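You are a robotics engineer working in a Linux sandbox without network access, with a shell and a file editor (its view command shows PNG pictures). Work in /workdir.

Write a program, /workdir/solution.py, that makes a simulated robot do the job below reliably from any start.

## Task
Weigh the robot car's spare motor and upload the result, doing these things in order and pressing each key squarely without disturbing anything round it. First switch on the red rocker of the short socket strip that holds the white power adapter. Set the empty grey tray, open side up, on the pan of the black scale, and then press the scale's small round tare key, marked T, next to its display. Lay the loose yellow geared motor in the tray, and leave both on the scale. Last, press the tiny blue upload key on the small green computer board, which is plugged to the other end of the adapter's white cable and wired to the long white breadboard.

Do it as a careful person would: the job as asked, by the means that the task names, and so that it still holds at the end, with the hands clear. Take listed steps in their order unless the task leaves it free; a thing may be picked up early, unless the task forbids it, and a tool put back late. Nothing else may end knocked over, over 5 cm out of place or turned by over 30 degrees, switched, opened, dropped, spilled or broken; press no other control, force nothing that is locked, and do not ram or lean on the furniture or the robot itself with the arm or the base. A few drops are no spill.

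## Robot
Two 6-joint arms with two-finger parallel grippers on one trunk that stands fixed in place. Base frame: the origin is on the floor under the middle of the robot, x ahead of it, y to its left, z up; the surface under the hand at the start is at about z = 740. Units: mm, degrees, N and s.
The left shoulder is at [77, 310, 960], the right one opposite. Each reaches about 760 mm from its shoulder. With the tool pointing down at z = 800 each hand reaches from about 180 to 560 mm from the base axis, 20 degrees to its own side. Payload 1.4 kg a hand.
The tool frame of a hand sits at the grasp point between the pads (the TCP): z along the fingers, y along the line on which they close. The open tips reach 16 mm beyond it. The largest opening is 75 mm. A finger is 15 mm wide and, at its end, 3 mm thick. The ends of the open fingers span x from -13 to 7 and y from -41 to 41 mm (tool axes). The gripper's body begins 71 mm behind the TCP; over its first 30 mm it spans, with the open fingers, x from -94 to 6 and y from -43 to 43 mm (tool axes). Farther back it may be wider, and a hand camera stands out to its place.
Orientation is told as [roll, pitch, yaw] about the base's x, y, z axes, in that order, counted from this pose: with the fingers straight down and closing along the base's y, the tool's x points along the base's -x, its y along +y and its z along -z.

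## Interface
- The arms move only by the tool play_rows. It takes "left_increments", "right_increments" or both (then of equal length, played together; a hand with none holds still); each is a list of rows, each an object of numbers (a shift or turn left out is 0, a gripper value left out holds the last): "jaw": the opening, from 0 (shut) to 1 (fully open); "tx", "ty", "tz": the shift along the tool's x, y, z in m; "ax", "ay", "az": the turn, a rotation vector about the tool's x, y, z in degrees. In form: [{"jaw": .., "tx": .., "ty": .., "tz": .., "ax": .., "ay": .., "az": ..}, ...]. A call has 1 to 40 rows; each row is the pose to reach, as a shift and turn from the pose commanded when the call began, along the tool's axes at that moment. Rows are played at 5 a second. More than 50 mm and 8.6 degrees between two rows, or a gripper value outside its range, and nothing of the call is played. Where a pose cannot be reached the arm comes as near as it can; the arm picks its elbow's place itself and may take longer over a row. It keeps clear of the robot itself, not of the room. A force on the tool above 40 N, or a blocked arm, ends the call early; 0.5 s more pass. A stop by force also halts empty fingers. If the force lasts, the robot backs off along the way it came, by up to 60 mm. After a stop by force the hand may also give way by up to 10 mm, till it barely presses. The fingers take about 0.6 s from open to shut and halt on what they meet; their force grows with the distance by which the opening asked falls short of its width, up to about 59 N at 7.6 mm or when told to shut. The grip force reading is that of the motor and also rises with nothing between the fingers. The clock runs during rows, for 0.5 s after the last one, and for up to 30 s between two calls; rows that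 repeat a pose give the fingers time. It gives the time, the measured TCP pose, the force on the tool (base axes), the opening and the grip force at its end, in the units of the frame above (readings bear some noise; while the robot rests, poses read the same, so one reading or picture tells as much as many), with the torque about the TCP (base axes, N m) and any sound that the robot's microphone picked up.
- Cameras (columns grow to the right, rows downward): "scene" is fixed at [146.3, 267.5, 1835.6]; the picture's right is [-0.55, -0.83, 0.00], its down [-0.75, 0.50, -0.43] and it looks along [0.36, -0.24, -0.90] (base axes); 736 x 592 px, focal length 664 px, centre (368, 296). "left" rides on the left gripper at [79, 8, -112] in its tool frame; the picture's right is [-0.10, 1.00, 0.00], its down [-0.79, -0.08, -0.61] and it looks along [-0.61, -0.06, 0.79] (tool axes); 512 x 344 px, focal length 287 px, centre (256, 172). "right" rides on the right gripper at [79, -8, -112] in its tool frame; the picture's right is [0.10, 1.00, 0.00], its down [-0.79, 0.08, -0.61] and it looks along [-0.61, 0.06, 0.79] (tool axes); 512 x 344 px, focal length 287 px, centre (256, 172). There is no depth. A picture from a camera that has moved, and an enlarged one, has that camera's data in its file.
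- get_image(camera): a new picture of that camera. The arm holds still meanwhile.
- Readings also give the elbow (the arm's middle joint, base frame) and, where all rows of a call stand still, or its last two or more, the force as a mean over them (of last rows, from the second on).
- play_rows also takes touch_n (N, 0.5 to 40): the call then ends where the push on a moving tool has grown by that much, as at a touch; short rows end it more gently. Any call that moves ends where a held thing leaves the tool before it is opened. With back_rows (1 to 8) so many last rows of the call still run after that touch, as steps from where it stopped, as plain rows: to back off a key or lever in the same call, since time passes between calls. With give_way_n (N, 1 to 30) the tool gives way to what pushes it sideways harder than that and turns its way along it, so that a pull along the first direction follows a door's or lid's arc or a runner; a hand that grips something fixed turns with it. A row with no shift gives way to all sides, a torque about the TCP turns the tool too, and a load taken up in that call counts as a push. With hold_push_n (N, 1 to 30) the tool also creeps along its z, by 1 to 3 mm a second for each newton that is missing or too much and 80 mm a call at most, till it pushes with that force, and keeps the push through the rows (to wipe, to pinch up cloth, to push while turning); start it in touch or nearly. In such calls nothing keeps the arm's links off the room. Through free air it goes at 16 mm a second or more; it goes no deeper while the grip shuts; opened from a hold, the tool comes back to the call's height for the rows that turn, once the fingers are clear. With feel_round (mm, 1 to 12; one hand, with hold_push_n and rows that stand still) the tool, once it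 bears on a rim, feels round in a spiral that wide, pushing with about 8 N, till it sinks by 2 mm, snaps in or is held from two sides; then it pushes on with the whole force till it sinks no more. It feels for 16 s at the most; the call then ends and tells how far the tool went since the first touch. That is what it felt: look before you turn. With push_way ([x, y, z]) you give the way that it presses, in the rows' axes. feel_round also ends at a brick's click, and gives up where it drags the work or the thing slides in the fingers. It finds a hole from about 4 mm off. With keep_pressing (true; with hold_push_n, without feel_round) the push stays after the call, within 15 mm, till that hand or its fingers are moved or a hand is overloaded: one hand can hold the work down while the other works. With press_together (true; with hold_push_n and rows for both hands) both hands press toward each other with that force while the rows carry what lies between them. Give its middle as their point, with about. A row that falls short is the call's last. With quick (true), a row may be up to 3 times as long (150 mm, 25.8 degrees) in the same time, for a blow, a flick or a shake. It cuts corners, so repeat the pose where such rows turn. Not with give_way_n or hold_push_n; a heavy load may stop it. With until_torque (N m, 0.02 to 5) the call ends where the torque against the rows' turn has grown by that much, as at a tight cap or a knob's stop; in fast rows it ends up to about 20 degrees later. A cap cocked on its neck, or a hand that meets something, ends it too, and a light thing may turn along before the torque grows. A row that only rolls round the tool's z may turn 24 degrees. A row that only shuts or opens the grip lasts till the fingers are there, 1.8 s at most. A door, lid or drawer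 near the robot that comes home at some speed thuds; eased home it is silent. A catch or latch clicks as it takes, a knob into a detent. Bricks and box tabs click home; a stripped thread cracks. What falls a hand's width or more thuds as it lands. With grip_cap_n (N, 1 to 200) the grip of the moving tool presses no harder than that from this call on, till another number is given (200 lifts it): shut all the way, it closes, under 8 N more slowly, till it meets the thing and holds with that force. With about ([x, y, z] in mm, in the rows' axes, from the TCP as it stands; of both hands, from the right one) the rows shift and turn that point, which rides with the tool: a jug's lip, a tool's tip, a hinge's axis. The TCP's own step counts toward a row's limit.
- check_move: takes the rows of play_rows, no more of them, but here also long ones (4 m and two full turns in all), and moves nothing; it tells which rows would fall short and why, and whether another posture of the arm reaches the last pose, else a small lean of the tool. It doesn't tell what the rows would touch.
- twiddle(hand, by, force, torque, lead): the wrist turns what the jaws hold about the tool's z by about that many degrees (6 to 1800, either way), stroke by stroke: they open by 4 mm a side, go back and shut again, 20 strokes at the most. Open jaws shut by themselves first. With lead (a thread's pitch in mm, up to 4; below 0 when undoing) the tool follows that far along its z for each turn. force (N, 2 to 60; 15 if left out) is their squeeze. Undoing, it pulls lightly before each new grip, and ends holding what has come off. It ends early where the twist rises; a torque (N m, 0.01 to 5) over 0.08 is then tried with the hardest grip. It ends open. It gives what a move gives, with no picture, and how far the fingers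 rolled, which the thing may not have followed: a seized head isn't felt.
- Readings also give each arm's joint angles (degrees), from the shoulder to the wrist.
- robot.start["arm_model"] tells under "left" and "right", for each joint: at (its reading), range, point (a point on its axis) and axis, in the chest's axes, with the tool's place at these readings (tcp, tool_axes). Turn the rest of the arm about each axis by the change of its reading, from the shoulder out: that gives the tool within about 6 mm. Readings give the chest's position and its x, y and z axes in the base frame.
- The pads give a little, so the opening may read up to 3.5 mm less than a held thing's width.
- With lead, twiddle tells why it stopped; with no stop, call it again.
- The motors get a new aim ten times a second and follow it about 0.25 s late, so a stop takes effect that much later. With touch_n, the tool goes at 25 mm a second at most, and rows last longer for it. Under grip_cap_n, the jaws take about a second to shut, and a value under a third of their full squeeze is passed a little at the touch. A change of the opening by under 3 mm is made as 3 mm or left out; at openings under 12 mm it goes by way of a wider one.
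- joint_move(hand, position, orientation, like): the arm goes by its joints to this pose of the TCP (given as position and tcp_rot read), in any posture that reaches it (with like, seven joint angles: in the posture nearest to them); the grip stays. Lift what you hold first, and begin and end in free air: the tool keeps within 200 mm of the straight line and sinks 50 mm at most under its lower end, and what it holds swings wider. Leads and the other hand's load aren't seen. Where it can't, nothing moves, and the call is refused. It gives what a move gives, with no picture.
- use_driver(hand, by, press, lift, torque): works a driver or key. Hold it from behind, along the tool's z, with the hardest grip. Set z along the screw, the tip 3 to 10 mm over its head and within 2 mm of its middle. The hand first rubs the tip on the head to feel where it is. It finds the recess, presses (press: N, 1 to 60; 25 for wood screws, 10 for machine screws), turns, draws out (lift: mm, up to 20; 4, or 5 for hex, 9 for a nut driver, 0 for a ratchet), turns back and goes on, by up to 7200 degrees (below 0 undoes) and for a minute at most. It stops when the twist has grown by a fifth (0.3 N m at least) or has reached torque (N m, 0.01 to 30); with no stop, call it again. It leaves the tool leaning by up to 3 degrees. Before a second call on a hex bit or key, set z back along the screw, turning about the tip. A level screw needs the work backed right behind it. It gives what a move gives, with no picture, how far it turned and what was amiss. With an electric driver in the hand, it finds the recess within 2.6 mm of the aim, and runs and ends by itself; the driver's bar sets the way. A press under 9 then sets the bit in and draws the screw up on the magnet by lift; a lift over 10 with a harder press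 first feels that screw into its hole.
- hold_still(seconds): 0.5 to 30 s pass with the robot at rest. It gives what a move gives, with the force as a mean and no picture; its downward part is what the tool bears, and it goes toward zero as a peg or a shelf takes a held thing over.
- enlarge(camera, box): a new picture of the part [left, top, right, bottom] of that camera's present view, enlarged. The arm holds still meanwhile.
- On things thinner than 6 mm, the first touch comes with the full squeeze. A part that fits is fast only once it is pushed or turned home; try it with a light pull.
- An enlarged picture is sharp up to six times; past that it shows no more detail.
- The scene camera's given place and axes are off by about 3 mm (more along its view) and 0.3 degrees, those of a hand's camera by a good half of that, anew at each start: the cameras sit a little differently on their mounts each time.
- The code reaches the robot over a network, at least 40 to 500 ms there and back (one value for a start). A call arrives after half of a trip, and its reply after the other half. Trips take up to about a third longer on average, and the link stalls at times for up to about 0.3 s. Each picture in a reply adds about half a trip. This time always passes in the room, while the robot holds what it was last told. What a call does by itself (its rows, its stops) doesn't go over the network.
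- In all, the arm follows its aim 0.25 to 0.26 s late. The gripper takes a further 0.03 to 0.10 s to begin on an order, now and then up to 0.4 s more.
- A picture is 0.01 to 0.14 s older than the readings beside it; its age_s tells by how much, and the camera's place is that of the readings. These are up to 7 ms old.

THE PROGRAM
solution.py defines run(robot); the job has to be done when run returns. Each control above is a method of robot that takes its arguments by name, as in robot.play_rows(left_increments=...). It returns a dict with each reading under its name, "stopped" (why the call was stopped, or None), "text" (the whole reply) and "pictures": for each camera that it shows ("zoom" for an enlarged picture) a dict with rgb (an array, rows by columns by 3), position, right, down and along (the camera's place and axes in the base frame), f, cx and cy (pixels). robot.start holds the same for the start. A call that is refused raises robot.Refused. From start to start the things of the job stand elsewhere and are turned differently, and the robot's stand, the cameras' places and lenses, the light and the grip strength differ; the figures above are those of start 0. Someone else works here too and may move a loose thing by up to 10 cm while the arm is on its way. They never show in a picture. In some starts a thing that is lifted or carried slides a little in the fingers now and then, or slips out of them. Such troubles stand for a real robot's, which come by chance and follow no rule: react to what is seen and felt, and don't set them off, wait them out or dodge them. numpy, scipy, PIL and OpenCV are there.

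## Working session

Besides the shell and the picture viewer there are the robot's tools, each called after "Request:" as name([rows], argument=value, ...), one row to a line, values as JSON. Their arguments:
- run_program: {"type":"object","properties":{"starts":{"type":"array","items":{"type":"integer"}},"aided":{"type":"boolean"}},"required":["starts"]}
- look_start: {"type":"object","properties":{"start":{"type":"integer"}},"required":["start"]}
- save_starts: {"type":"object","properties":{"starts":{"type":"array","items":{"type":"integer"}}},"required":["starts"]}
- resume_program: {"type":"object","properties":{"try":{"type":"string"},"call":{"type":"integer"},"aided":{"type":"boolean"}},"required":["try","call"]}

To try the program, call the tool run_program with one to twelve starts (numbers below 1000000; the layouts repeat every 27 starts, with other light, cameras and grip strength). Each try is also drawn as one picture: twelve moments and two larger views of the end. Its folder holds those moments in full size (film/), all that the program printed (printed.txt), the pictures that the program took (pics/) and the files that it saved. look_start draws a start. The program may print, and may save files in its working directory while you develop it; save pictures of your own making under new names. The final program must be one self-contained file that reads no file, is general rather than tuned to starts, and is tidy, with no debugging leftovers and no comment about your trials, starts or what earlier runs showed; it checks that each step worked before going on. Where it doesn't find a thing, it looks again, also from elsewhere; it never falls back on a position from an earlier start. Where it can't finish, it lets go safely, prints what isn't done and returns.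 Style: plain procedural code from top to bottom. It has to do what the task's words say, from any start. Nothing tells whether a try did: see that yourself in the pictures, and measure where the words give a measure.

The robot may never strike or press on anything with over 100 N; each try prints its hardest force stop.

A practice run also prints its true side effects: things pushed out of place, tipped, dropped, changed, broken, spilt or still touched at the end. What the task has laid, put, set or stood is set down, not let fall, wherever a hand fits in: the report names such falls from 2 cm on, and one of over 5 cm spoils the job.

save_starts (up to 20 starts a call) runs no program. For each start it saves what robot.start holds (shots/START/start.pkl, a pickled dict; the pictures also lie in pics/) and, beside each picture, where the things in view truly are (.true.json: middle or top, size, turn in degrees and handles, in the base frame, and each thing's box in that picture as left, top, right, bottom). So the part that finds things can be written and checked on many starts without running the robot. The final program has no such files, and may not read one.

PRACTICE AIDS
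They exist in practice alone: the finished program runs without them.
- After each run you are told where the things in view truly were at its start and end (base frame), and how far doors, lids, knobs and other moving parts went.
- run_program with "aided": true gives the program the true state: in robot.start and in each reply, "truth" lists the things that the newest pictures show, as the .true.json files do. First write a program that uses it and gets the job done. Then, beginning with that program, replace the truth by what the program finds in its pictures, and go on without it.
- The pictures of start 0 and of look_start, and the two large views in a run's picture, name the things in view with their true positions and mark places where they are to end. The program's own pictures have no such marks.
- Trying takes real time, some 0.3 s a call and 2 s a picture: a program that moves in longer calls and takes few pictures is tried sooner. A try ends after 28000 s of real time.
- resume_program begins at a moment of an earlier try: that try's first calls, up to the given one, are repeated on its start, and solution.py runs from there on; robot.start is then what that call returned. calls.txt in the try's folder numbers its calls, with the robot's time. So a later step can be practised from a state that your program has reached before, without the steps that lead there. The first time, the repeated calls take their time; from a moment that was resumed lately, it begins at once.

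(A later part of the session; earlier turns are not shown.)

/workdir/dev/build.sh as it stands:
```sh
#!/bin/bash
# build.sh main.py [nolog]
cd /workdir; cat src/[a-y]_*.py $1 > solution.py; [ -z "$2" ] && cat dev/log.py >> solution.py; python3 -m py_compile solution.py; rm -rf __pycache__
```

```bash
cd /workdir; cat src/d_arm.py src/e_press.py
```

```text
# ---------------------------------------------------------------- the arms
# A pose is a frame at the fingers' end.  arm['error'] is the shift and the turn that make the pose as read
# into the pose as last seen against the things.

def forward(arm, joints):
    """The TCP's frame at these joint angles, and a point on and the direction of each joint's axis."""
    model, axes, origin, points, spins = arm['model'], np.eye(3), CHEST, [], []
    for index, angle in zip(JOINTS, joints):
        points.append(origin + axes @ model['point'][index])
        spins.append(axes @ model['axis'][index])
        axes = axes @ turn(model['axis'][index], angle - model['at'][index])
        origin = points[-1] - axes @ model['point'][index]
    return (origin + axes @ model['tcp'], axes @ np.transpose(model['tool_axes'])), np.array(points), np.array(spins)


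def shoulder(arm):
    return CHEST + arm['model']['point'][0]


def heading(arm, place):
    return bearing(place - shoulder(arm))


def radial(arm, place):
    return unit((place - shoulder(arm)) * [1, 1, 0])


def inverse(arm, tcp, seed=None):
    """The joint angles for a frame of the TCP, elbow up, or None."""
    low, high = np.array(arm['model']['range'])[JOINTS].T
    low[2] = 18
    if seed is None:
        pan = heading(arm, tcp[0])
        roll = wrap(bearing(-tcp[1][:, 0]) - pan)
        pan_sign, roll_sign = (np.sign(arm['model']['axis'][index][2]) for index in (0, 6))
        seed = [pan * pan_sign, 45, 70, 60, 90, roll * roll_sign]
    joints = np.clip(seed, low, high)
    for _ in range(40):
        (origin, axes), points, spins = forward(arm, joints)
        error = np.r_[tcp[0] - origin, 200 * np.radians(rotation_vector(tcp[1] @ axes.T))]
        if np.linalg.norm(error) < 0.005:
            return joints
        jacobian = np.c_[np.cross(spins, origin - points), 200 * spins].T
        step = np.degrees(np.linalg.solve(jacobian.T @ jacobian + 4 * np.eye(6), jacobian.T @ error))
        joints = np.clip(joints + step * min(1.0, 15 / np.abs(step).max()), low, high)
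    return None


def tcp_for(arm, pose):
    shift, twist = arm['error']
    axes = rotation(-twist) @ pose[1]
    return pose[0] - shift - axes @ arm['tip'], axes


def pose_of(arm):
    shift, twist = arm['error']
    return from_frame(arm['tcp'], arm['tip']) + shift, rotation(twist) @ arm['tcp'][1]


def reach(arm, pose, seed=None):
    joints = inverse(arm, tcp_for(arm, pose), seed)
    if joints is None:
        raise Trouble('a place is out of the %s arm\'s reach' % arm['hand'])
    return joints


def posture(arm, pose, bend=36):
    """Joint angles for a pose with the wrist off its stops and the elbow bent by more than an angle, or None.

    The straighter the elbow, the more the arm shakes and the falser it reads.
    """
    joints = inverse(arm, tcp_for(arm, pose))
    return joints if joints is not None and joints[2] > bend and abs(joints[3]) < 85 and abs(joints[5]) < 112 else None


def read(arm, reply):
    hand = arm['hand']
    axes = Rotation.from_euler('xyz', reply[hand + '_tcp_rot'], degrees=True).as_matrix() @ DOWN
    arm['tcp'] = (np.array(reply[hand + '_position']), axes)
    joints = np.array(reply[hand + '_joint angles'])[JOINTS]
    exact = inverse(arm, arm['tcp'], joints)
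    arm.update(joints=joints if exact is None else exact, opening=reply[hand + '_opening'], reply=reply)


def make_arm(robot, hand):
    arm = dict(robot=robot, hand=hand, model=robot.start['arm_model'][hand], tip=TIP, white=np.ones(3),
               error=np.zeros((2, 3)), calibrated=False, holding=False, tries=0)
    read(arm, robot.start)
    pic = robot.start['pictures'][hand]
    arm['lens'] = {name: pic[name] @ arm['tcp'][1] for name in ('right', 'down', 'along')}
    arm['lens'].update(f=pic['f'], cx=pic['cx'], cy=pic['cy'], position=into_frame(arm['tcp'], pic['position']))
    arm['aim'] = arm['joints']
    return arm


def arrive(arm, reply, aim):
    read(arm, reply)
    arm['aim'] = arm['joints'] if reply['stopped'] else aim
    if reply['stopped']:
        raise Trouble('the %s arm was stopped: %s' % (arm['hand'], reply['stopped']))


def play(arm, aims, jaw=None):
    """Play one row for each set of joint angles."""
    start, rows = forward(arm, arm['aim'])[0], []
    for aim in aims:
        origin, axes = forward(arm, aim)[0]
        numbers = np.r_[into_frame(start, origin) / 1000, rotation_vector(start[1].T @ axes)]
        rows.append(dict(zip(('tx', 'ty', 'tz', 'ax', 'ay', 'az'), numbers.tolist())))
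        if jaw is not None:
            rows[-1]['jaw'] = float(jaw) / 75
    arrive(arm, arm['robot'].play_rows(**{arm['hand'] + '_increments': rows}), aims[-1])


def follow(arm, path, jaw=None):
    """Go through joint angles, the aim of each joint leading it by as much as its friction holds it back."""
    before, lead, aims = arm['joints'], arm['aim'] - arm['joints'], []
    low, high = np.minimum(lead, -PLAY), np.maximum(lead, PLAY)
    for joints in path:
        lead = np.clip(lead + 6 * (joints - before), low, high)
        aims.append(joints + lead)
        before = joints
    for first in range(0, len(aims), 40):
        play(arm, aims[first:first + 40], jaw)


def line(start, end, step):
    """Frames from one to another, easing in and out, at most about a step apart."""
    spin = rotation_vector(end[1] @ start[1].T)
    count = int(1.6 * max(np.linalg.norm(end[0] - start[0]) / step, np.linalg.norm(spin) / min(6, step / 4))) + 1
    shares = (1 - np.cos(np.linspace(0, np.pi, count + 1)[1:])) / 2
    return [(start[0] + share * (end[0] - start[0]), rotation(share * spin) @ start[1]) for share in shares]


def glide(arm, pose, step=25.0, jaw=None):
    """Move the fingers' end straight to a pose."""
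    path = [arm['joints']]
    for between in line(pose_of(arm), pose, step):
        path.append(reach(arm, between, path[-1]))
    follow(arm, path[1:], jaw)


def levers(arm, joints):
    """How the fingers' end moves with each joint, in mm a degree."""
    tcp, points, spins = forward(arm, joints)
    return np.radians(np.cross(spins, from_frame(tcp, arm['tip']) - points))


def creep(arm, place, step):
    """A step down the plumb line through a place; tells how far the fingers sank.

    The wrist alone makes the sideways part: the big joints stick.
    """
    tip, axes = pose_of(arm)
    joints = reach(arm, (tip - step * UP, axes), arm['joints'])
    joints[3:5] += np.linalg.solve(levers(arm, joints)[3:5, :2].T, 0.7 * (place - tip)[:2])
    follow(arm, [(arm['joints'] + joints) / 2, joints])
    return tip[2] - pose_of(arm)[0][2]


def swing(arm, place, step):
    """A step down by the shoulder alone, on the arc that leads to a place; tells how far the fingers sank.

    The wrist first puts them on that arc.  Friction keeps the other joints still, so this is more exact than creeping.
    """
    for nudge in range(8):
        way, ways = place - pose_of(arm)[0], levers(arm, arm['joints'])
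        turns = np.linalg.solve(ways[[1, 3, 4]].T, way)
        miss = np.linalg.norm((way - ways[1] * way[2] / ways[1, 2])[:2])
        if way[2] > -4.5 or miss < max(0.5 + 0.05 * nudge, -way[2] / 12):
            break
        follow(arm, [arm['joints'] + np.r_[0, 0, 0, 0.7 * turns[1:], 0]])
    height, drop = pose_of(arm)[0][2], np.eye(6)[1] * -step / ways[1, 2]
    follow(arm, [arm['joints'] + drop / 2, arm['joints'] + drop])
    return height - pose_of(arm)[0][2]


def above(arm, place):
    return pose_of(arm)[0][2] - place[2]


def lower(arm, place, lowest, stepper=creep):
    """Step down toward a place and on, till a thing holds the hand up or clicks (True) or it is at its lowest."""
    short, free_lead = 0.0, arm['aim'] - arm['joints']
    while short < (5.0 if above(arm, place) < CLOSE else 10.0) and not heard(arm, 'click'):
        if pose_of(arm)[0][2] < lowest + 1:
            return False
        step = np.clip(above(arm, place) / 3, 2.0, 6.0)
        short = max(0.0, short + 0.75 * min(step, 3.0) - max(stepper(arm, place, step), 0.0))
        if short == 0:
            free_lead = arm['aim'] - arm['joints']
    arm['touch'] = arm['joints'] + free_lead
    return True


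def heard(arm, sound):
    return any(line.startswith('heard') and sound in line for line in arm['reply']['text'].splitlines())


def set_jaw(arm, opening):
    play(arm, [arm['aim']] * 2, opening)


def rest(arm, seconds):
    read(arm, arm['robot'].hold_still(seconds=seconds))


def travel(arm, pose):
    """Swing by the joints to a pose high above the table."""
    joints = reach(arm, pose)
    origin, axes = forward(arm, joints)[0]
    angles = Rotation.from_matrix(axes @ DOWN).as_euler('xyz', degrees=True)
    reply = arm['robot'].joint_move(hand=arm['hand'], position=origin.tolist(), orientation=angles.tolist(),
                                    like=np.insert(joints, 2, 0).tolist())
    arrive(arm, reply, joints)


def raised(arm, pose, height):
    """A pose this far above another, drawn back toward the shoulder and leant outward as far as the arm needs."""
    inward = -radial(arm, pose[0])
    for effort in range(24):
        for lean in range(min(effort, 8) + 1):
            place = pose[0] + height * UP + 12 * (effort - lean) * inward
            axes = turn(np.cross(UP, inward), 4 * lean) @ pose[1]
            joints = inverse(arm, tcp_for(arm, (place, axes)))
            if joints is not None and joints[2] > 46 and joints[3] < 83:
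                return place, axes
    raise Trouble('a place is out of the %s arm\'s reach' % arm['hand'])


def aloft(arm, pose):
    return raised(arm, pose, max(0.0, TABLE_Z + 175 - pose[0][2]))


def withdraw(arm):
    """Lift the hand clear of everything on the table, at first straight up."""
    tip, axes = pose_of(arm)
    if tip[2] < TABLE_Z + 60:
        glide(arm, raised(arm, (tip, axes), TABLE_Z + 75 - tip[2]), 12.0)
    if tip[2] < TABLE_Z + 150:
        glide(arm, aloft(arm, (tip, axes)))


def go_over(arm, pose):
    withdraw(arm)
    travel(arm, aloft(arm, pose))


def park(arm):
    """Put the arm out to its side, out of the scene camera's way."""
    place = np.array([270.0, SIDE[arm['hand']] * 450, 1000])
    if np.linalg.norm(arm['tcp'][0] - place) > 60:
        withdraw(arm)
        travel(arm, (place + arm['error'][0], rotation(arm['error'][1]) @ DOWN))


def nearest(arms, place):
    return min(arms, key=lambda arm: np.linalg.norm(shoulder(arm) - place))


# ---------------------------------------------------------------- looking

def zoom(robot, camera, view, centre, radius):
    """An enlarged picture of a ball's worth of a camera's view."""
    size = 2 * np.array([view['cx'], view['cy']])
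    half = size / size[1] * view['f'] * radius / ((centre - view['position']) @ view['along'])
    half = np.clip(half, size / 12, size / 2)
    middle = np.clip(project(view, centre), half, size - half)
    box = np.round(np.r_[middle - half, middle + half]).astype(int)
    return dict(robot.enlarge(camera=camera, box=box.tolist())['pictures']['zoom'])


def hand_picture(arm, centre=None, radius=None):
    """A picture from the hand, enlarged round a place if one is given, its camera set right by the arm's error."""
    robot, pose = arm['robot'], pose_of(arm)
    view = dict(arm['lens'], position=from_frame(pose, arm['lens']['position'] - arm['tip']))
    view.update({name: pose[1] @ view[name] for name in ('right', 'down', 'along')})
    if centre is None:
        pic = dict(robot.get_image(camera=arm['hand'])['pictures'][arm['hand']])
    else:
        pic = zoom(robot, arm['hand'], view, centre, radius)
    shift, twist = arm['error'][0], rotation(arm['error'][1])
    pic.update({name: twist @ pic[name] for name in ('right', 'down', 'along')})
    pic['position'] = pose[0] + twist @ (pic['position'] + shift - pose[0])
    pic.update(colour=balanced(pic['rgb'], arm['white']), opening=arm['opening'], slack=(25.0, 6.0), owner=arm)
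    return pic


def sight(arm, frame, fit, middle=None, radius=None):
    """Look at a thing whose frame is known and set the arm's error by it.

    fit(pic, frame) finds the frame in a picture of a ball, whose middle is given in that frame.
    Returns how far this moves the estimate of the fingers' end, or None if the thing isn't there.
    """
    rest(arm, 0.7)
    seen = fit(hand_picture(arm, None if middle is None else from_frame(frame, middle), radius), frame)
    if seen is None:
        return None
    tip, fix = pose_of(arm)[0], frame[1] @ seen[1].T
    change = from_frame(frame, into_frame(seen, tip)) - tip
    error = np.array([arm['error'][0] + change, rotation_vector(fix @ rotation(arm['error'][1]))])
    if np.linalg.norm(error[0]) > 55 or np.linalg.norm(error[1]) > 14:
        return None
    arm['error'] = error
    return np.linalg.norm(change)


def calibrate(arm, spots):
    """Over bare table, learn the hand camera's white and where it sees the fingers' end."""
    for spot in spots:
        axes = turn(UP, heading(arm, spot)) @ DOWN
        pose = (spot + 75 * UP + 45 * axes[:, 0], axes)
        if posture(arm, pose) is None:
            continue
        go_over(arm, pose)
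        glide(arm, pose, jaw=45)
        rest(arm, 0.6)
        corners = [from_frame(arm['tcp'], (CORNER + [0, arm['opening'] / 2, 0]) * [1, side, 1]) for side in (1, -1)]
        pic = hand_picture(arm, np.mean(corners, 0), 24)
        rays = [fit_fingertip(pic, corner, arm['tcp'][1][:, 1]) for corner in corners]
        if rays[0] is not None and rays[1] is not None:
            ranges = np.linalg.lstsq(np.c_[rays[0], -rays[1]], corners[0] - corners[1], rcond=None)[0]
            shift = (pic['position'] + ranges @ rays / 2 - np.mean(corners, 0)) @ arm['tcp'][1]
            if np.linalg.norm(shift) < 12:
                table = np.median(pic['rgb'][:len(pic['rgb']) // 4].reshape(-1, 3), 0)
                arm.update(tip=TIP + shift, white=table / table[1], calibrated=True)
                return
    raise Trouble('the %s hand camera found no bare table to see its fingers against' % arm['hand'])


def scene_picture(scene, centre=None, radius=None):
    """A new picture from the scene camera, enlarged round a place if one is given."""
    if centre is None:
        pic = dict(scene['robot'].get_image(camera='scene')['pictures']['scene'])
    else:
        pic = zoom(scene['robot'], 'scene', scene['view'], centre, radius)
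    pic.update(colour=balanced(pic['rgb'], scene['white']), slack=(0.1, 0.1), owner=scene)
    return pic


def enlarged(pic, centre, radius):
    """A closer picture from the camera that took a picture."""
    return (hand_picture if 'opening' in pic else scene_picture)(pic['owner'], centre, radius)


def make_scene(robot):
    view = dict(robot.start['pictures']['scene'])
    view['colour'] = view['rgb'].astype(np.float32)
    colour, _, seen = top_view(view, upright(*BENCH, 0), 250, 4.0)
    table = np.median(colour[seen & (colour[..., 1] > 0.72 * table_level(colour, seen)) & (colour.max(-1) < 245)], 0)
    return dict(robot=robot, view=view, white=table / table[1], scale=None)


def free_room(pic):
    """Places on the table and how far each is from the nearest thing or edge."""
    step = 3.0
    colour, places, seen = top_view(pic, upright(*BENCH, 0), BENCH_HALF, step)
    grey = colour[..., 1]
    bare = seen & (grey > 0.68 * table_level(colour, seen)) & (np.ptp(colour, axis=-1) < 0.1 * grey)
    bare &= np.abs(grey - ndimage.median_filter(grey, 7)) < 0.08 * grey
    return places.reshape(-1, 3), step * ndimage.distance_transform_edt(np.pad(bare, 1))[1:-1, 1:-1].ravel()


def bare_spots(arm, pic):
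    """A few wide bare places on the table that are handy for an arm, the best first."""
    places, room = free_room(pic)
    away = np.abs(np.linalg.norm((places - shoulder(arm))[:, :2], axis=1) - 370)
    merit = np.minimum(room, 80) - 0.3 * away - np.maximum(320 - places[:, 0], 0)
    spots = []
    for _ in range(6):
        spots.append(places[merit.argmax()])
        merit[np.linalg.norm(places - spots[-1], axis=1) < 50] = -np.inf
    return spots


# ---------------------------------------------------------------- pressing keys

def press_axes(arm, key):
    """The steepest tool that reaches a key with ease: pointing outward, the long edges of its end level."""
    for tilt in range(0, 58, 2):
        axes = turn(UP, heading(arm, key)) @ turn([0, -1, 0], tilt) @ turn(UP, 90) @ DOWN
        if posture(arm, (key + 20 * UP, axes), 56) is not None:
            return axes
    raise Trouble('a key is out of the %s arm\'s reach' % arm['hand'])


def over(key, axes, height):
    """The pose that holds the lowest edge of the fingers' end this far above a key."""
    return key + height * UP + np.clip(4 * axes[2, 1], -1, 1) * TIP_EDGE * axes[:, 1], axes


def aim_at(arm, frame, spot, fit, middle, radius):
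    """Bring the shut fingers over a spot of a thing, till two looks agree on where they are."""
    key = from_frame(frame, spot)
    axes = press_axes(arm, key)
    go_over(arm, over(key, axes, 0))
    margin = 25
    for _ in range(8):
        if posture(arm, (key, axes), 52) is None or posture(arm, (key, axes), 66) is not None:
            axes = press_axes(arm, key)
        hover = key + 9 * radial(arm, key) - 7 * axes[:, 0]
        if margin:
            glide(arm, raised(arm, over(hover, axes, 0), 55 + margin / 2.5), jaw=0)
        else:
            glide(arm, over(hover, axes, 48), 15.0)
            glide(arm, over(hover, axes, 30), 6.0)
        change = sight(arm, frame, fit, middle, radius + margin)
        if change is not None and margin == 0 and change < 5 and np.linalg.norm((pose_of(arm)[0] - hover)[:2]) < 8:
            return
        margin = margin + 25 if change is None else 0
    raise Trouble('the %s hand camera got no steady sight of a key' % arm['hand'])


def push(arm, force):
    """Add a force step by step, up to 8 N, till a key clicks, and then two steps more; tells whether it clicked.

    Each soft joint is wound up by its share of the force, so that the fingers don't skid.
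    """
    wind = np.degrees(levers(arm, arm['joints'])) @ force / STIFFNESS
    for _ in range(round(8 / np.linalg.norm(force))):
        if not heard(arm, 'click'):
            play(arm, [arm['aim'] + wind * steps for steps in (0.5, 1)])
    clicked = heard(arm, 'click')
    if clicked:
        play(arm, [arm['aim'] + wind * steps for steps in (0.5, 1, 1.5, 2)])
    return clicked


def press(arm, key, force):
    """Press the key that the fingers are over and lift them off it the way they came; tells whether it clicked."""
    place = over(key, pose_of(arm)[1], 0)[0] + NUDGES[arm['tries']] * radial(arm, key)
    touched = lower(arm, place, key[2] - 7, swing)
    touch = arm['touch'] if touched else arm['aim']
    clicked = touched and above(arm, key) < CLOSE and push(arm, force)
    rise = np.eye(6)[1] * 40 / levers(arm, arm['joints'])[1, 2]
    play(arm, [*np.linspace(arm['aim'], touch, 4)[1:], *np.linspace(touch, touch + rise, 6)[1:]])
    return clicked
```

```bash
cd /workdir; cat src/f_carry.py src/z_run.py
```

```text
# ---------------------------------------------------------------- moving things
# A hold is the hand's pose in the frame of the thing that it grips.

def held_pose(frame, hold, height=0.0):
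    return from_frame(frame, hold[0]) + height * UP, frame[1] @ hold[1]


def holds_at(place, yaw, pitches, leans):
    """Holds that close across a direction, either way round, pitched along it and leaning across it; with costs.

    A positive pitch brings the wide side of the fingers down toward the table, a negative one the camera.
    """
    holds = []
    for side, pitch, lean in product((0, 180), pitches, leans):
        axes = turn(UP, yaw + side) @ rotation([lean, 0, 0]) @ rotation([0, pitch, 0]) @ DOWN
        holds.append((max(-pitch / 12, (pitch / 12) ** 2) + abs(lean) / 2.5, (place + abs(lean) / 6 * UP, axes)))
    return holds


def finger_cost(pic, level, pose, sides, opening):
    """A cost for poses at which a finger would come down close to some other thing."""
    spots = [[x, side * (opening / 2 + y), 0] for side in sides for x in (-12, 0, 12) for y in (2, 12)]
    colour = colour_at(pic, (pose[0] + 8 * UP, pose[1]), spots)
    return 6 * np.mean((colour[:, 1] < 0.45 * level) | (yellowness(colour) > 0.3))


def usable(arm, pose, bend):
    """Whether the arm reaches a pose and the hand keeps off the robot's stand there, both truly and as it is read."""
    bulk = np.vstack([from_frame(pose, BULK), from_frame(tcp_for(arm, pose), BULK + TIP)])
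    return not np.any((bulk[:, 0] < STAND_X) & (bulk[:, 2] < STAND_Z)) and posture(arm, pose, bend) is not None


def carry_frames(start, goal, spin, clearance, shares):
    """A thing's frames on the straight way to above a goal, level and at the height that clearance(place) gives."""
    places = start[0] + np.outer(shares, goal[0] - start[0])
    return [upright(*place[:2], clearance(place), bearing(start[1][:, 0]) + share * spin)
            for place, share in zip(places, shares)]


def plan_move(arm, start, holds, goals, clearance):
    """The cheapest hold and goal for which the whole way is usable, and the thing's turn on the way.

    After repeated failures the holds' costs are shuffled, so that another one gets a try.
    """
    options = []
    shuffle = 2 * max(arm['tries'] - 2, 0) * np.random.default_rng(arm['tries']).random(len(holds))
    for (hold_cost, hold), extra in zip(holds, shuffle):
        grasp = held_pose(start, hold)
        if not (usable(arm, grasp, 36) and usable(arm, held_pose(start, hold, 45), 36)):
            continue
        for goal_cost, goal in goals:
            place = held_pose(goal, hold)
            headings = [heading(arm, pose[0]) for pose in (grasp, place)]
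            rolls = wrap(np.array([bearing(pose[1][:, 1]) - 90 for pose in (grasp, place)]) - headings)
            rough = headings[1] + rolls[1] - headings[0] - rolls[0]
            spin = rough + wrap(bearing(goal[1][:, 0]) - bearing(start[1][:, 0]) - rough)
            if abs(rolls[1]) < 115:
                cost = hold_cost + extra + goal_cost + abs(spin) / 150 + (abs(rolls[0]) > 100)
                options.append((cost, hold, goal, spin))
    for bend in (46, 36):
        for _, hold, goal, spin in sorted(options, key=lambda option: option[0]):
            way = carry_frames(start, goal, spin, clearance, np.linspace(1, 0, 9)) + [goal]
            if all(usable(arm, held_pose(frame, hold), bend) for frame in way):
                return hold, goal, spin
    raise Trouble('the %s arm has no way to take a thing to its place' % arm['hand'])


def viewpoint(axes, centre, distance, slant):
    """The pose from which the hand camera sees a place at a distance and at an angle to the fingers.

    The camera stays ahead of the robot's stand, which would hide the place.
    """
    lens = centre - distance * axes @ turn([0, -1, 0], slant)[:, 2]
    lens[0] = max(lens[0], STAND_X + 15)
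    return lens - axes @ (LENS - TIP), axes


def approach(arm, view, jaw, frame, fit, middle, radius):
    """Look at a thing from a viewpoint, or from farther back, till a look agrees with what was known before."""
    axes, centre, distance, slant = view
    misses = 0
    for _ in range(6):
        glide(arm, raised(arm, viewpoint(axes, centre, distance + 35 * misses, slant), 0), jaw=jaw)
        change = sight(arm, frame, fit, middle, radius + 30 * misses)
        if change is not None and change < 5:
            return
        misses += change is None
        if misses > 2:
            break
    raise Trouble('the %s hand camera does not find a thing where it was seen' % arm['hand'])


def sight_scale(arm, scale):
    """Set the arm's error near the pan by a look at the display."""
    view = (turn(UP, heading(arm, scale[0]) + 70) @ DOWN, scale[0], 215, 18)
    go_over(arm, viewpoint(*view))
    approach(arm, view, 0, scale, refit_scale, np.zeros(3), 55)
    arm['error at scale'] = arm['error']


def grip(arm, grasp, opening, least, most):
    """Come down round a thing and shut the fingers on a width between two bounds."""
    glide(arm, (grasp[0] + 45 * UP, grasp[1]), 18.0, opening)
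    glide(arm, (grasp[0] + 28 * UP, grasp[1]), 8.0)
    if lower(arm, grasp[0], grasp[0][2]):
        play(arm, [arm['touch']])
        if above(arm, grasp[0]) > CLOSE:
            raise Trouble('the fingers came down on something')
    arm['holding'] = True
    set_jaw(arm, 0)
    if not least < arm['opening'] < most:
        set_jaw(arm, opening)
        arm['holding'] = False
        raise Trouble('the fingers did not shut on what was expected')


def draw_out(arm, frame, size, hold):
    """Slide what the hand holds out from under the robot's stand, if it lies there.  Returns its new frame."""
    shift = STAND_X - from_frame(frame, outline(size, 3, 2)[0])[:, 0].min()
    if shift > 0:
        frame = (frame[0] + [shift, 0, 0], frame[1])
        glide(arm, held_pose(frame, hold, 4), 8.0)
    return frame


def carry(arm, start, hold, goal, spin, clearance):
    """Lift what the hand holds and take it to above a goal on the scale."""
    count = int(max(np.linalg.norm(goal[0] - start[0]) / 9, abs(spin) / 3.5)) + 2
    shares = (1 - np.cos(np.linspace(0, np.pi, count + 1))) / 2
    frames, first_error = carry_frames(start, goal, spin, clearance, shares), arm['error']
    for _ in range(2):
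        glide(arm, held_pose(frames[0], hold), 8.0)
    path = [arm['joints']]
    for share, frame in zip(shares[1:], frames[1:]):
        arm['error'] = first_error + share * (arm['error at scale'] - first_error)
        path.append(reach(arm, held_pose(frame, hold), path[-1]))
    for first in range(1, len(path), 12):
        follow(arm, path[first:first + 12])


def set_down(arm, place):
    """Lower what the hand holds till it stands, let go of it and lift the fingers straight out."""
    if lower(arm, place, min(place[2] - 25, TABLE_Z)):
        play(arm, [arm['touch']] * 2)
    for opening in arm['opening'] + np.array([6, 18]):
        set_jaw(arm, min(opening, 75))
    arm['holding'] = False
    glide(arm, (pose_of(arm)[0] + 40 * UP, pose_of(arm)[1]), 8.0)


def let_go(arm):
    """Set down whatever the hand may still hold, right where it is."""
    if arm['holding']:
        rest(arm, 1.0)
        if arm['opening'] > 0.7:
            set_down(arm, pose_of(arm)[0])
        arm['holding'] = False


def move_tray(arm, pic, tray, scale):
    """Take the tray by a wall and set it on the pan, its long side along the scale's front.

    If no hold serves for that close to the robot's stand, the tray is only brought forward.
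    """
    level, holds = table_level(*top_view(pic, tray, 250, 5.0)[::2]), []
    for wall, yaw in ((TRAY[0] / 2, 0), (TRAY[1] / 2, 90), (TRAY[0] / 2, 180), (TRAY[1] / 2, 270)):
        for aside in (0, 20, -20):
            for cost, hold in holds_at(turn(UP, yaw) @ [wall - WALL / 2, aside, 6], yaw + 90, range(-24, 13, 12), [0]):
                outer = np.sign(hold[1][:, 1] @ turn(UP, yaw)[:, 0])
                cost += abs(aside) / 8 + finger_cost(pic, level, held_pose(tray, hold), [outer], 30)
                holds.append((cost, hold))
    goals = [(abs(askew) / 8, (from_frame(scale, PAN), scale[1] @ turn(UP, yaw + askew)))
             for yaw in (0, 180) for askew in (0, 10, -10, 20, -20)]
    if tray[0][0] < CRAMPED_X:
        goals.append((20, (np.r_[CRAMPED_X + 30, tray[0][1:]], tray[1])))

    def clearance(place):
        return SCALE_Z + 18

    sight_scale(arm, scale)
    hold, goal, spin = plan_move(arm, tray, holds, goals, clearance)
    grasp = held_pose(tray, hold)
    centre = tray[0] + 0.7 * grasp[1][:, 1] * ((grasp[0] - tray[0]) @ grasp[1][:, 1])
    views = [(grasp[1], centre, 290, 27), (grasp[1], grasp[0], 196, 24)]
    go_over(arm, viewpoint(*views[0]))
    if tray[0][2] == TABLE_Z:
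        for view in views:
            approach(arm, view, 30, tray, refit_tray, 11 * UP, 200)
    grip(arm, grasp, 30, 0.7, 6)
    carry(arm, draw_out(arm, tray, TRAY, hold), hold, goal, spin, clearance)
    set_down(arm, held_pose(goal, hold)[0])


def move_motor(arm, pic, motor, tray):
    """Take the motor by its gearbox and lay it in the tray or, if no one hold serves for that, at a handier place.

    Close to the robot's stand the fingers may have to come down askew; they turn the motor into line as they shut.
    """
    level = table_level(*top_view(pic, motor, 250, 5.0)[::2])
    holds = [(cost + abs(askew) / 3 + finger_cost(pic, level, held_pose(motor, hold), [1, -1], 40), hold)
             for askew in (range(-60, 61, 20) if motor[0][0] < CRAMPED_X else [0])
             for cost, hold in holds_at(MOTOR_HOLD, askew, range(-36, 25, 12), range(-24, 25, 12))]
    inward = tray[1][:, 0] * np.sign((shoulder(arm) - tray[0]) @ tray[1][:, 0])
    goals = [(shift / 30, upright(*(tray[0] + shift * inward + 2 * UP), yaw))
             for shift in (0, 12, 22) for yaw in range(0, 360, 15)]
    halfway = bare_spots(arm, pic)[0]
    goals += [(12, upright(*halfway, yaw)) for yaw in range(0, 360, 30)]

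    def clearance(place):
        beyond = np.max(np.abs(into_frame(tray, place)[:2]) - TRAY[:2] / 2)
        return np.interp(beyond, [45, 85], [tray[0][2] + TRAY[2] + 16, SCALE_Z + 14])

    arm['error'] = arm['error at scale']
    hold, goal, spin = plan_move(arm, motor, holds, goals, clearance)
    grasp, opening = held_pose(motor, hold), 40 + 40 * abs(hold[1][0, 1])
    view = (grasp[1], motor[0], 205, 26 + 17 * min(grasp[1][2, 0], 0))
    go_over(arm, viewpoint(*view))
    approach(arm, view, 40, motor, refit_motor, 11 * UP, 55)
    grip(arm, grasp, opening, 14, 27)
    carry(arm, draw_out(arm, motor, MOTOR_SIZE, hold), hold, goal, spin, clearance)
    set_down(arm, held_pose(goal, hold)[0])


def refit_rocker(pic, frame):
    return fit_rocker(pic, frame[0])[0]


def refit_scale(pic, frame):
    return fit_scale(pic, frame[0], (90, 90))


def refit_board(pic, frame):
    return fit_board(pic, from_frame(frame, RINGS.mean(0)))


def refit_tray(pic, frame):
    rough = match_tray(pic, frame[0], (160, 160), bearing(frame[1][:, 0]) + np.arange(-12, 13, 3))
    fits = [fit_tray(dict(pic, slack=(15.0, 4.0)), start) for start in (rough, frame) if start is not None]
    share, frame = max(fits, key=lambda fit: fit[0])
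    return frame if share > 0.62 else None


def refit_motor(pic, frame):
    for rough in motor_candidates(pic, frame[0], (70, 70)):
        return fit_motor(dict(pic, slack=(10.0, 1.5)), rough) or rough
    return None


# ---------------------------------------------------------------- the job
# Each find_ function looks round a centre in a picture and gives a thing's frame, or None.

def find_rocker(scene, pic, centre, half):
    for rough in rocker_candidates(pic, centre, half)[:4]:
        frame = refit_rocker(enlarged(pic, rough[0], 60), rough)
        if frame is not None:
            return frame
    return None


def find_scale(scene, pic, centre, half):
    return fit_scale(pic, centre, half)


def find_board(scene, pic, centre, half):
    for near in [near for near in board_candidates(pic, centre, half) if off_scale(scene['scale'], near).any()][:6]:
        frame = fit_board(enlarged(pic, near, 85), near)
        if frame is not None:
            return frame
    return None


def find_tray(scene, pic, centre, half):
    """The tray stands on the table or on the scale, or leans from one to the other."""
    if pic['owner'] is scene:
        pic = hide_scale(pic, scene['bare'], scene['scale'])
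    tray = match_tray(pic, centre, half)
    if tray is None:
        return None
    way = off_scale(scene['scale'], tray[0])
    gap = np.linalg.norm(way)
    if gap == 0:
        return match_tray(pic, np.r_[tray[0][:2], SCALE_Z], (130, 130))
    extent = np.abs(way @ tray[1])[:2] @ TRAY[:2] / 2 / gap
    if gap > extent:
        return tray
    slope = (SCALE_Z - TABLE_Z) / (gap + extent)
    tray = match_tray(pic, tray[0] + slope * extent * UP, (130, 130))
    return tray and (tray[0], turn(np.cross(UP, way), np.degrees(slope)) @ tray[1])


def find_motor(scene, pic, centre, half):
    for motor in motor_candidates(pic, centre, half):
        if not off_scale(scene['scale'], motor[0]).any():
            centre = np.r_[motor[0][:2], SCALE_Z + 2]
            return next(iter(motor_candidates(enlarged(pic, centre, 90), centre, (80, 80))), None)
        return motor
    return None


def ready(arms, pic, place):
    """The arm for a place, with its camera set up."""
    arm = nearest(arms, place)
    if not arm['calibrated']:
        calibrate(arm, bare_spots(arm, pic))
    return arm


def look_down(arms, pic, place):
    """A picture of a place on the table from the nearer hand."""
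    arm = ready(arms, pic, place)
    for other in arms:
        if other is not arm:
            park(other)
    go_over(arm, viewpoint(turn(UP, heading(arm, place) + 90) @ DOWN, np.r_[place[:2], TABLE_Z], 340, 20))
    set_jaw(arm, 75)
    rest(arm, 0.7)
    return hand_picture(arm)


def search(arms, pic, name, find, centre, half):
    """A thing's frame.  If the scene picture doesn't show it, the hands look over the table place by place."""
    scene = pic['owner']
    frame = find(scene, pic, centre, half)
    lookouts = [centre + [x * half[0], y * half[1], 0] for y in (-0.6, -0.2, 0.2, 0.6) for x in (-0.5, 0.0, 0.5)]
    while frame is None and lookouts:
        place = lookouts.pop(0)
        glimpse = find(scene, look_down(arms, pic, place), place, (170, 170))
        if glimpse is not None:
            place = np.r_[glimpse[0][:2], TABLE_Z]
            frame = find(scene, look_down(arms, pic, place), place, (170, 170))
    for arm in arms:
        park(arm)
    if frame is None:
        raise Trouble('the %s was not found' % name)
    return frame


def switch_on(arms, pic):
    rocker = search(arms, pic, 'red rocker', find_rocker, BENCH, BENCH_HALF)
    arm = ready(arms, pic, rocker[0])
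    aim_at(arm, rocker, ROCKER_SPOT, refit_rocker, np.zeros(3), 20)
    clicked = press(arm, from_frame(rocker, ROCKER_SPOT), 0.4 * rocker[1][:, 0] - 1.4 * UP)
    rest(arm, 0.6)
    seen, is_on = fit_rocker(hand_picture(arm, rocker[0], 25), rocker[0])
    return clicked if seen is None else is_on


def tare(arm, scene):
    scale = scene['scale']
    aim_at(arm, scale, TARE_KEY, refit_scale, np.array([12.0, 0, 0]), 42)
    clicked = press(arm, from_frame(scale, TARE_KEY), -2.3 * UP)
    park(arm)
    return clicked and shows_zero(scene_picture(scene, scale[0], 50), scale)


def upload(arms, scene, pic):
    if shows_zero(scene_picture(scene, scene['scale'][0], 50), scene['scale']):
        raise Trouble('the scale shows no weight')
    board = search(arms, pic, 'computer board', find_board, BENCH, BENCH_HALF)
    arm = ready(arms, pic, board[0])
    aim_at(arm, board, UPLOAD_KEY, refit_board, RINGS.mean(0), 48)
    return press(arm, from_frame(board, UPLOAD_KEY), -1.4 * UP)


def survey(arms, scene, done):
    """See how things stand, note their frames in scene and, in done, which steps hold.  Returns the picture."""
    pic = scene_picture(scene)
    scale = search(arms, pic, 'scale', find_scale, BENCH, BENCH_HALF)
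    if scene['scale'] is None or np.linalg.norm(scale[0] - scene['scale'][0]) > 8:
        scene.update(scale=scale, bare=pic)
    if done['power']:
        scene['tray'] = search(arms, pic, 'tray', find_tray, WORK, WORK_HALF)
        off_centre = np.linalg.norm(scene['tray'][0] - from_frame(scale, PAN))
        done['tray'] = off_centre < (28 if done['tray'] else 18)
    if done['tare']:
        scene['motor'] = search(arms, pic, 'motor', find_motor, WORK, WORK_HALF)
        corners = into_frame(scene['tray'], from_frame(scene['motor'], outline(MOTOR_SIZE, 3, 2)[0]))
        done['motor'] = np.all(np.abs(corners[:, :2]) < TRAY[:2] / 2 + 3)
        done['tare'] = done['tray'] or done['motor']
    done['upload'] &= done['tray'] and done['motor']
    return pic


def try_step(arms, scene, pic, step):
    """Try a step; tells whether it is known to be done.  The next survey tells where moved things have got to."""
    if step == 'power':
        return switch_on(arms, pic)
    if step == 'upload':
        return upload(arms, scene, pic)
    arm = ready(arms, pic, scene['scale'][0])
    if step == 'tare':
        return tare(arm, scene)
    if step == 'tray':
        move_tray(arm, pic, scene['tray'], scene['scale'])
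    else:
        move_motor(arm, pic, scene['motor'], scene['tray'])
    return False


def clear(arms):
    """Empty the hands and put both arms out of the way."""
    for arm in arms:
        let_go(arm)
        park(arm)


def run(robot):
    arms = [make_arm(robot, hand) for hand in SIDE]
    scene = make_scene(robot)
    done, tries = dict.fromkeys(STEPS, False), dict.fromkeys(STEPS, 0)
    step = 'power'
    while tries[step] <= TRIES:
        try:
            clear(arms)
            pic = survey(arms, scene, done)
            if all(done.values()):
                print('The motor is weighed and the result uploaded.')
                return
            step = next(step for step in STEPS if not done[step])
            if tries[step] < TRIES:
                for arm in arms:
                    arm['tries'] = tries[step]
                done[step] = try_step(arms, scene, pic, step)
        except (Trouble, robot.Refused, ValueError, IndexError) as trouble:
            print('Trouble:', trouble)
        tries[step] += 1
    print('Not done:', '; '.join(words for step, words in STEPS.items() if not done[step]) or 'the last check')
```

```bash
cd /workdir; dev/build.sh src/z_run.py nolog; awk 'length>120' solution.py; wc -l solution.py; cp solution.py dev/final_v3.py; python3 -m pyflakes solution.py 2>&1 | head; tail -5 solution.py; grep -n "open(\|pickle\|truth\|imwrite" solution.py
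```

```text
1385 solution.py
python3.13: No module named pyflakes
                done[step] = try_step(arms, scene, pic, step)
        except (Trouble, robot.Refused, ValueError, IndexError) as trouble:
            print('Trouble:', trouble)
        tries[step] += 1
    print('Not done:', '; '.join(words for step, words in STEPS.items() if not done[step]) or 'the last check')
```

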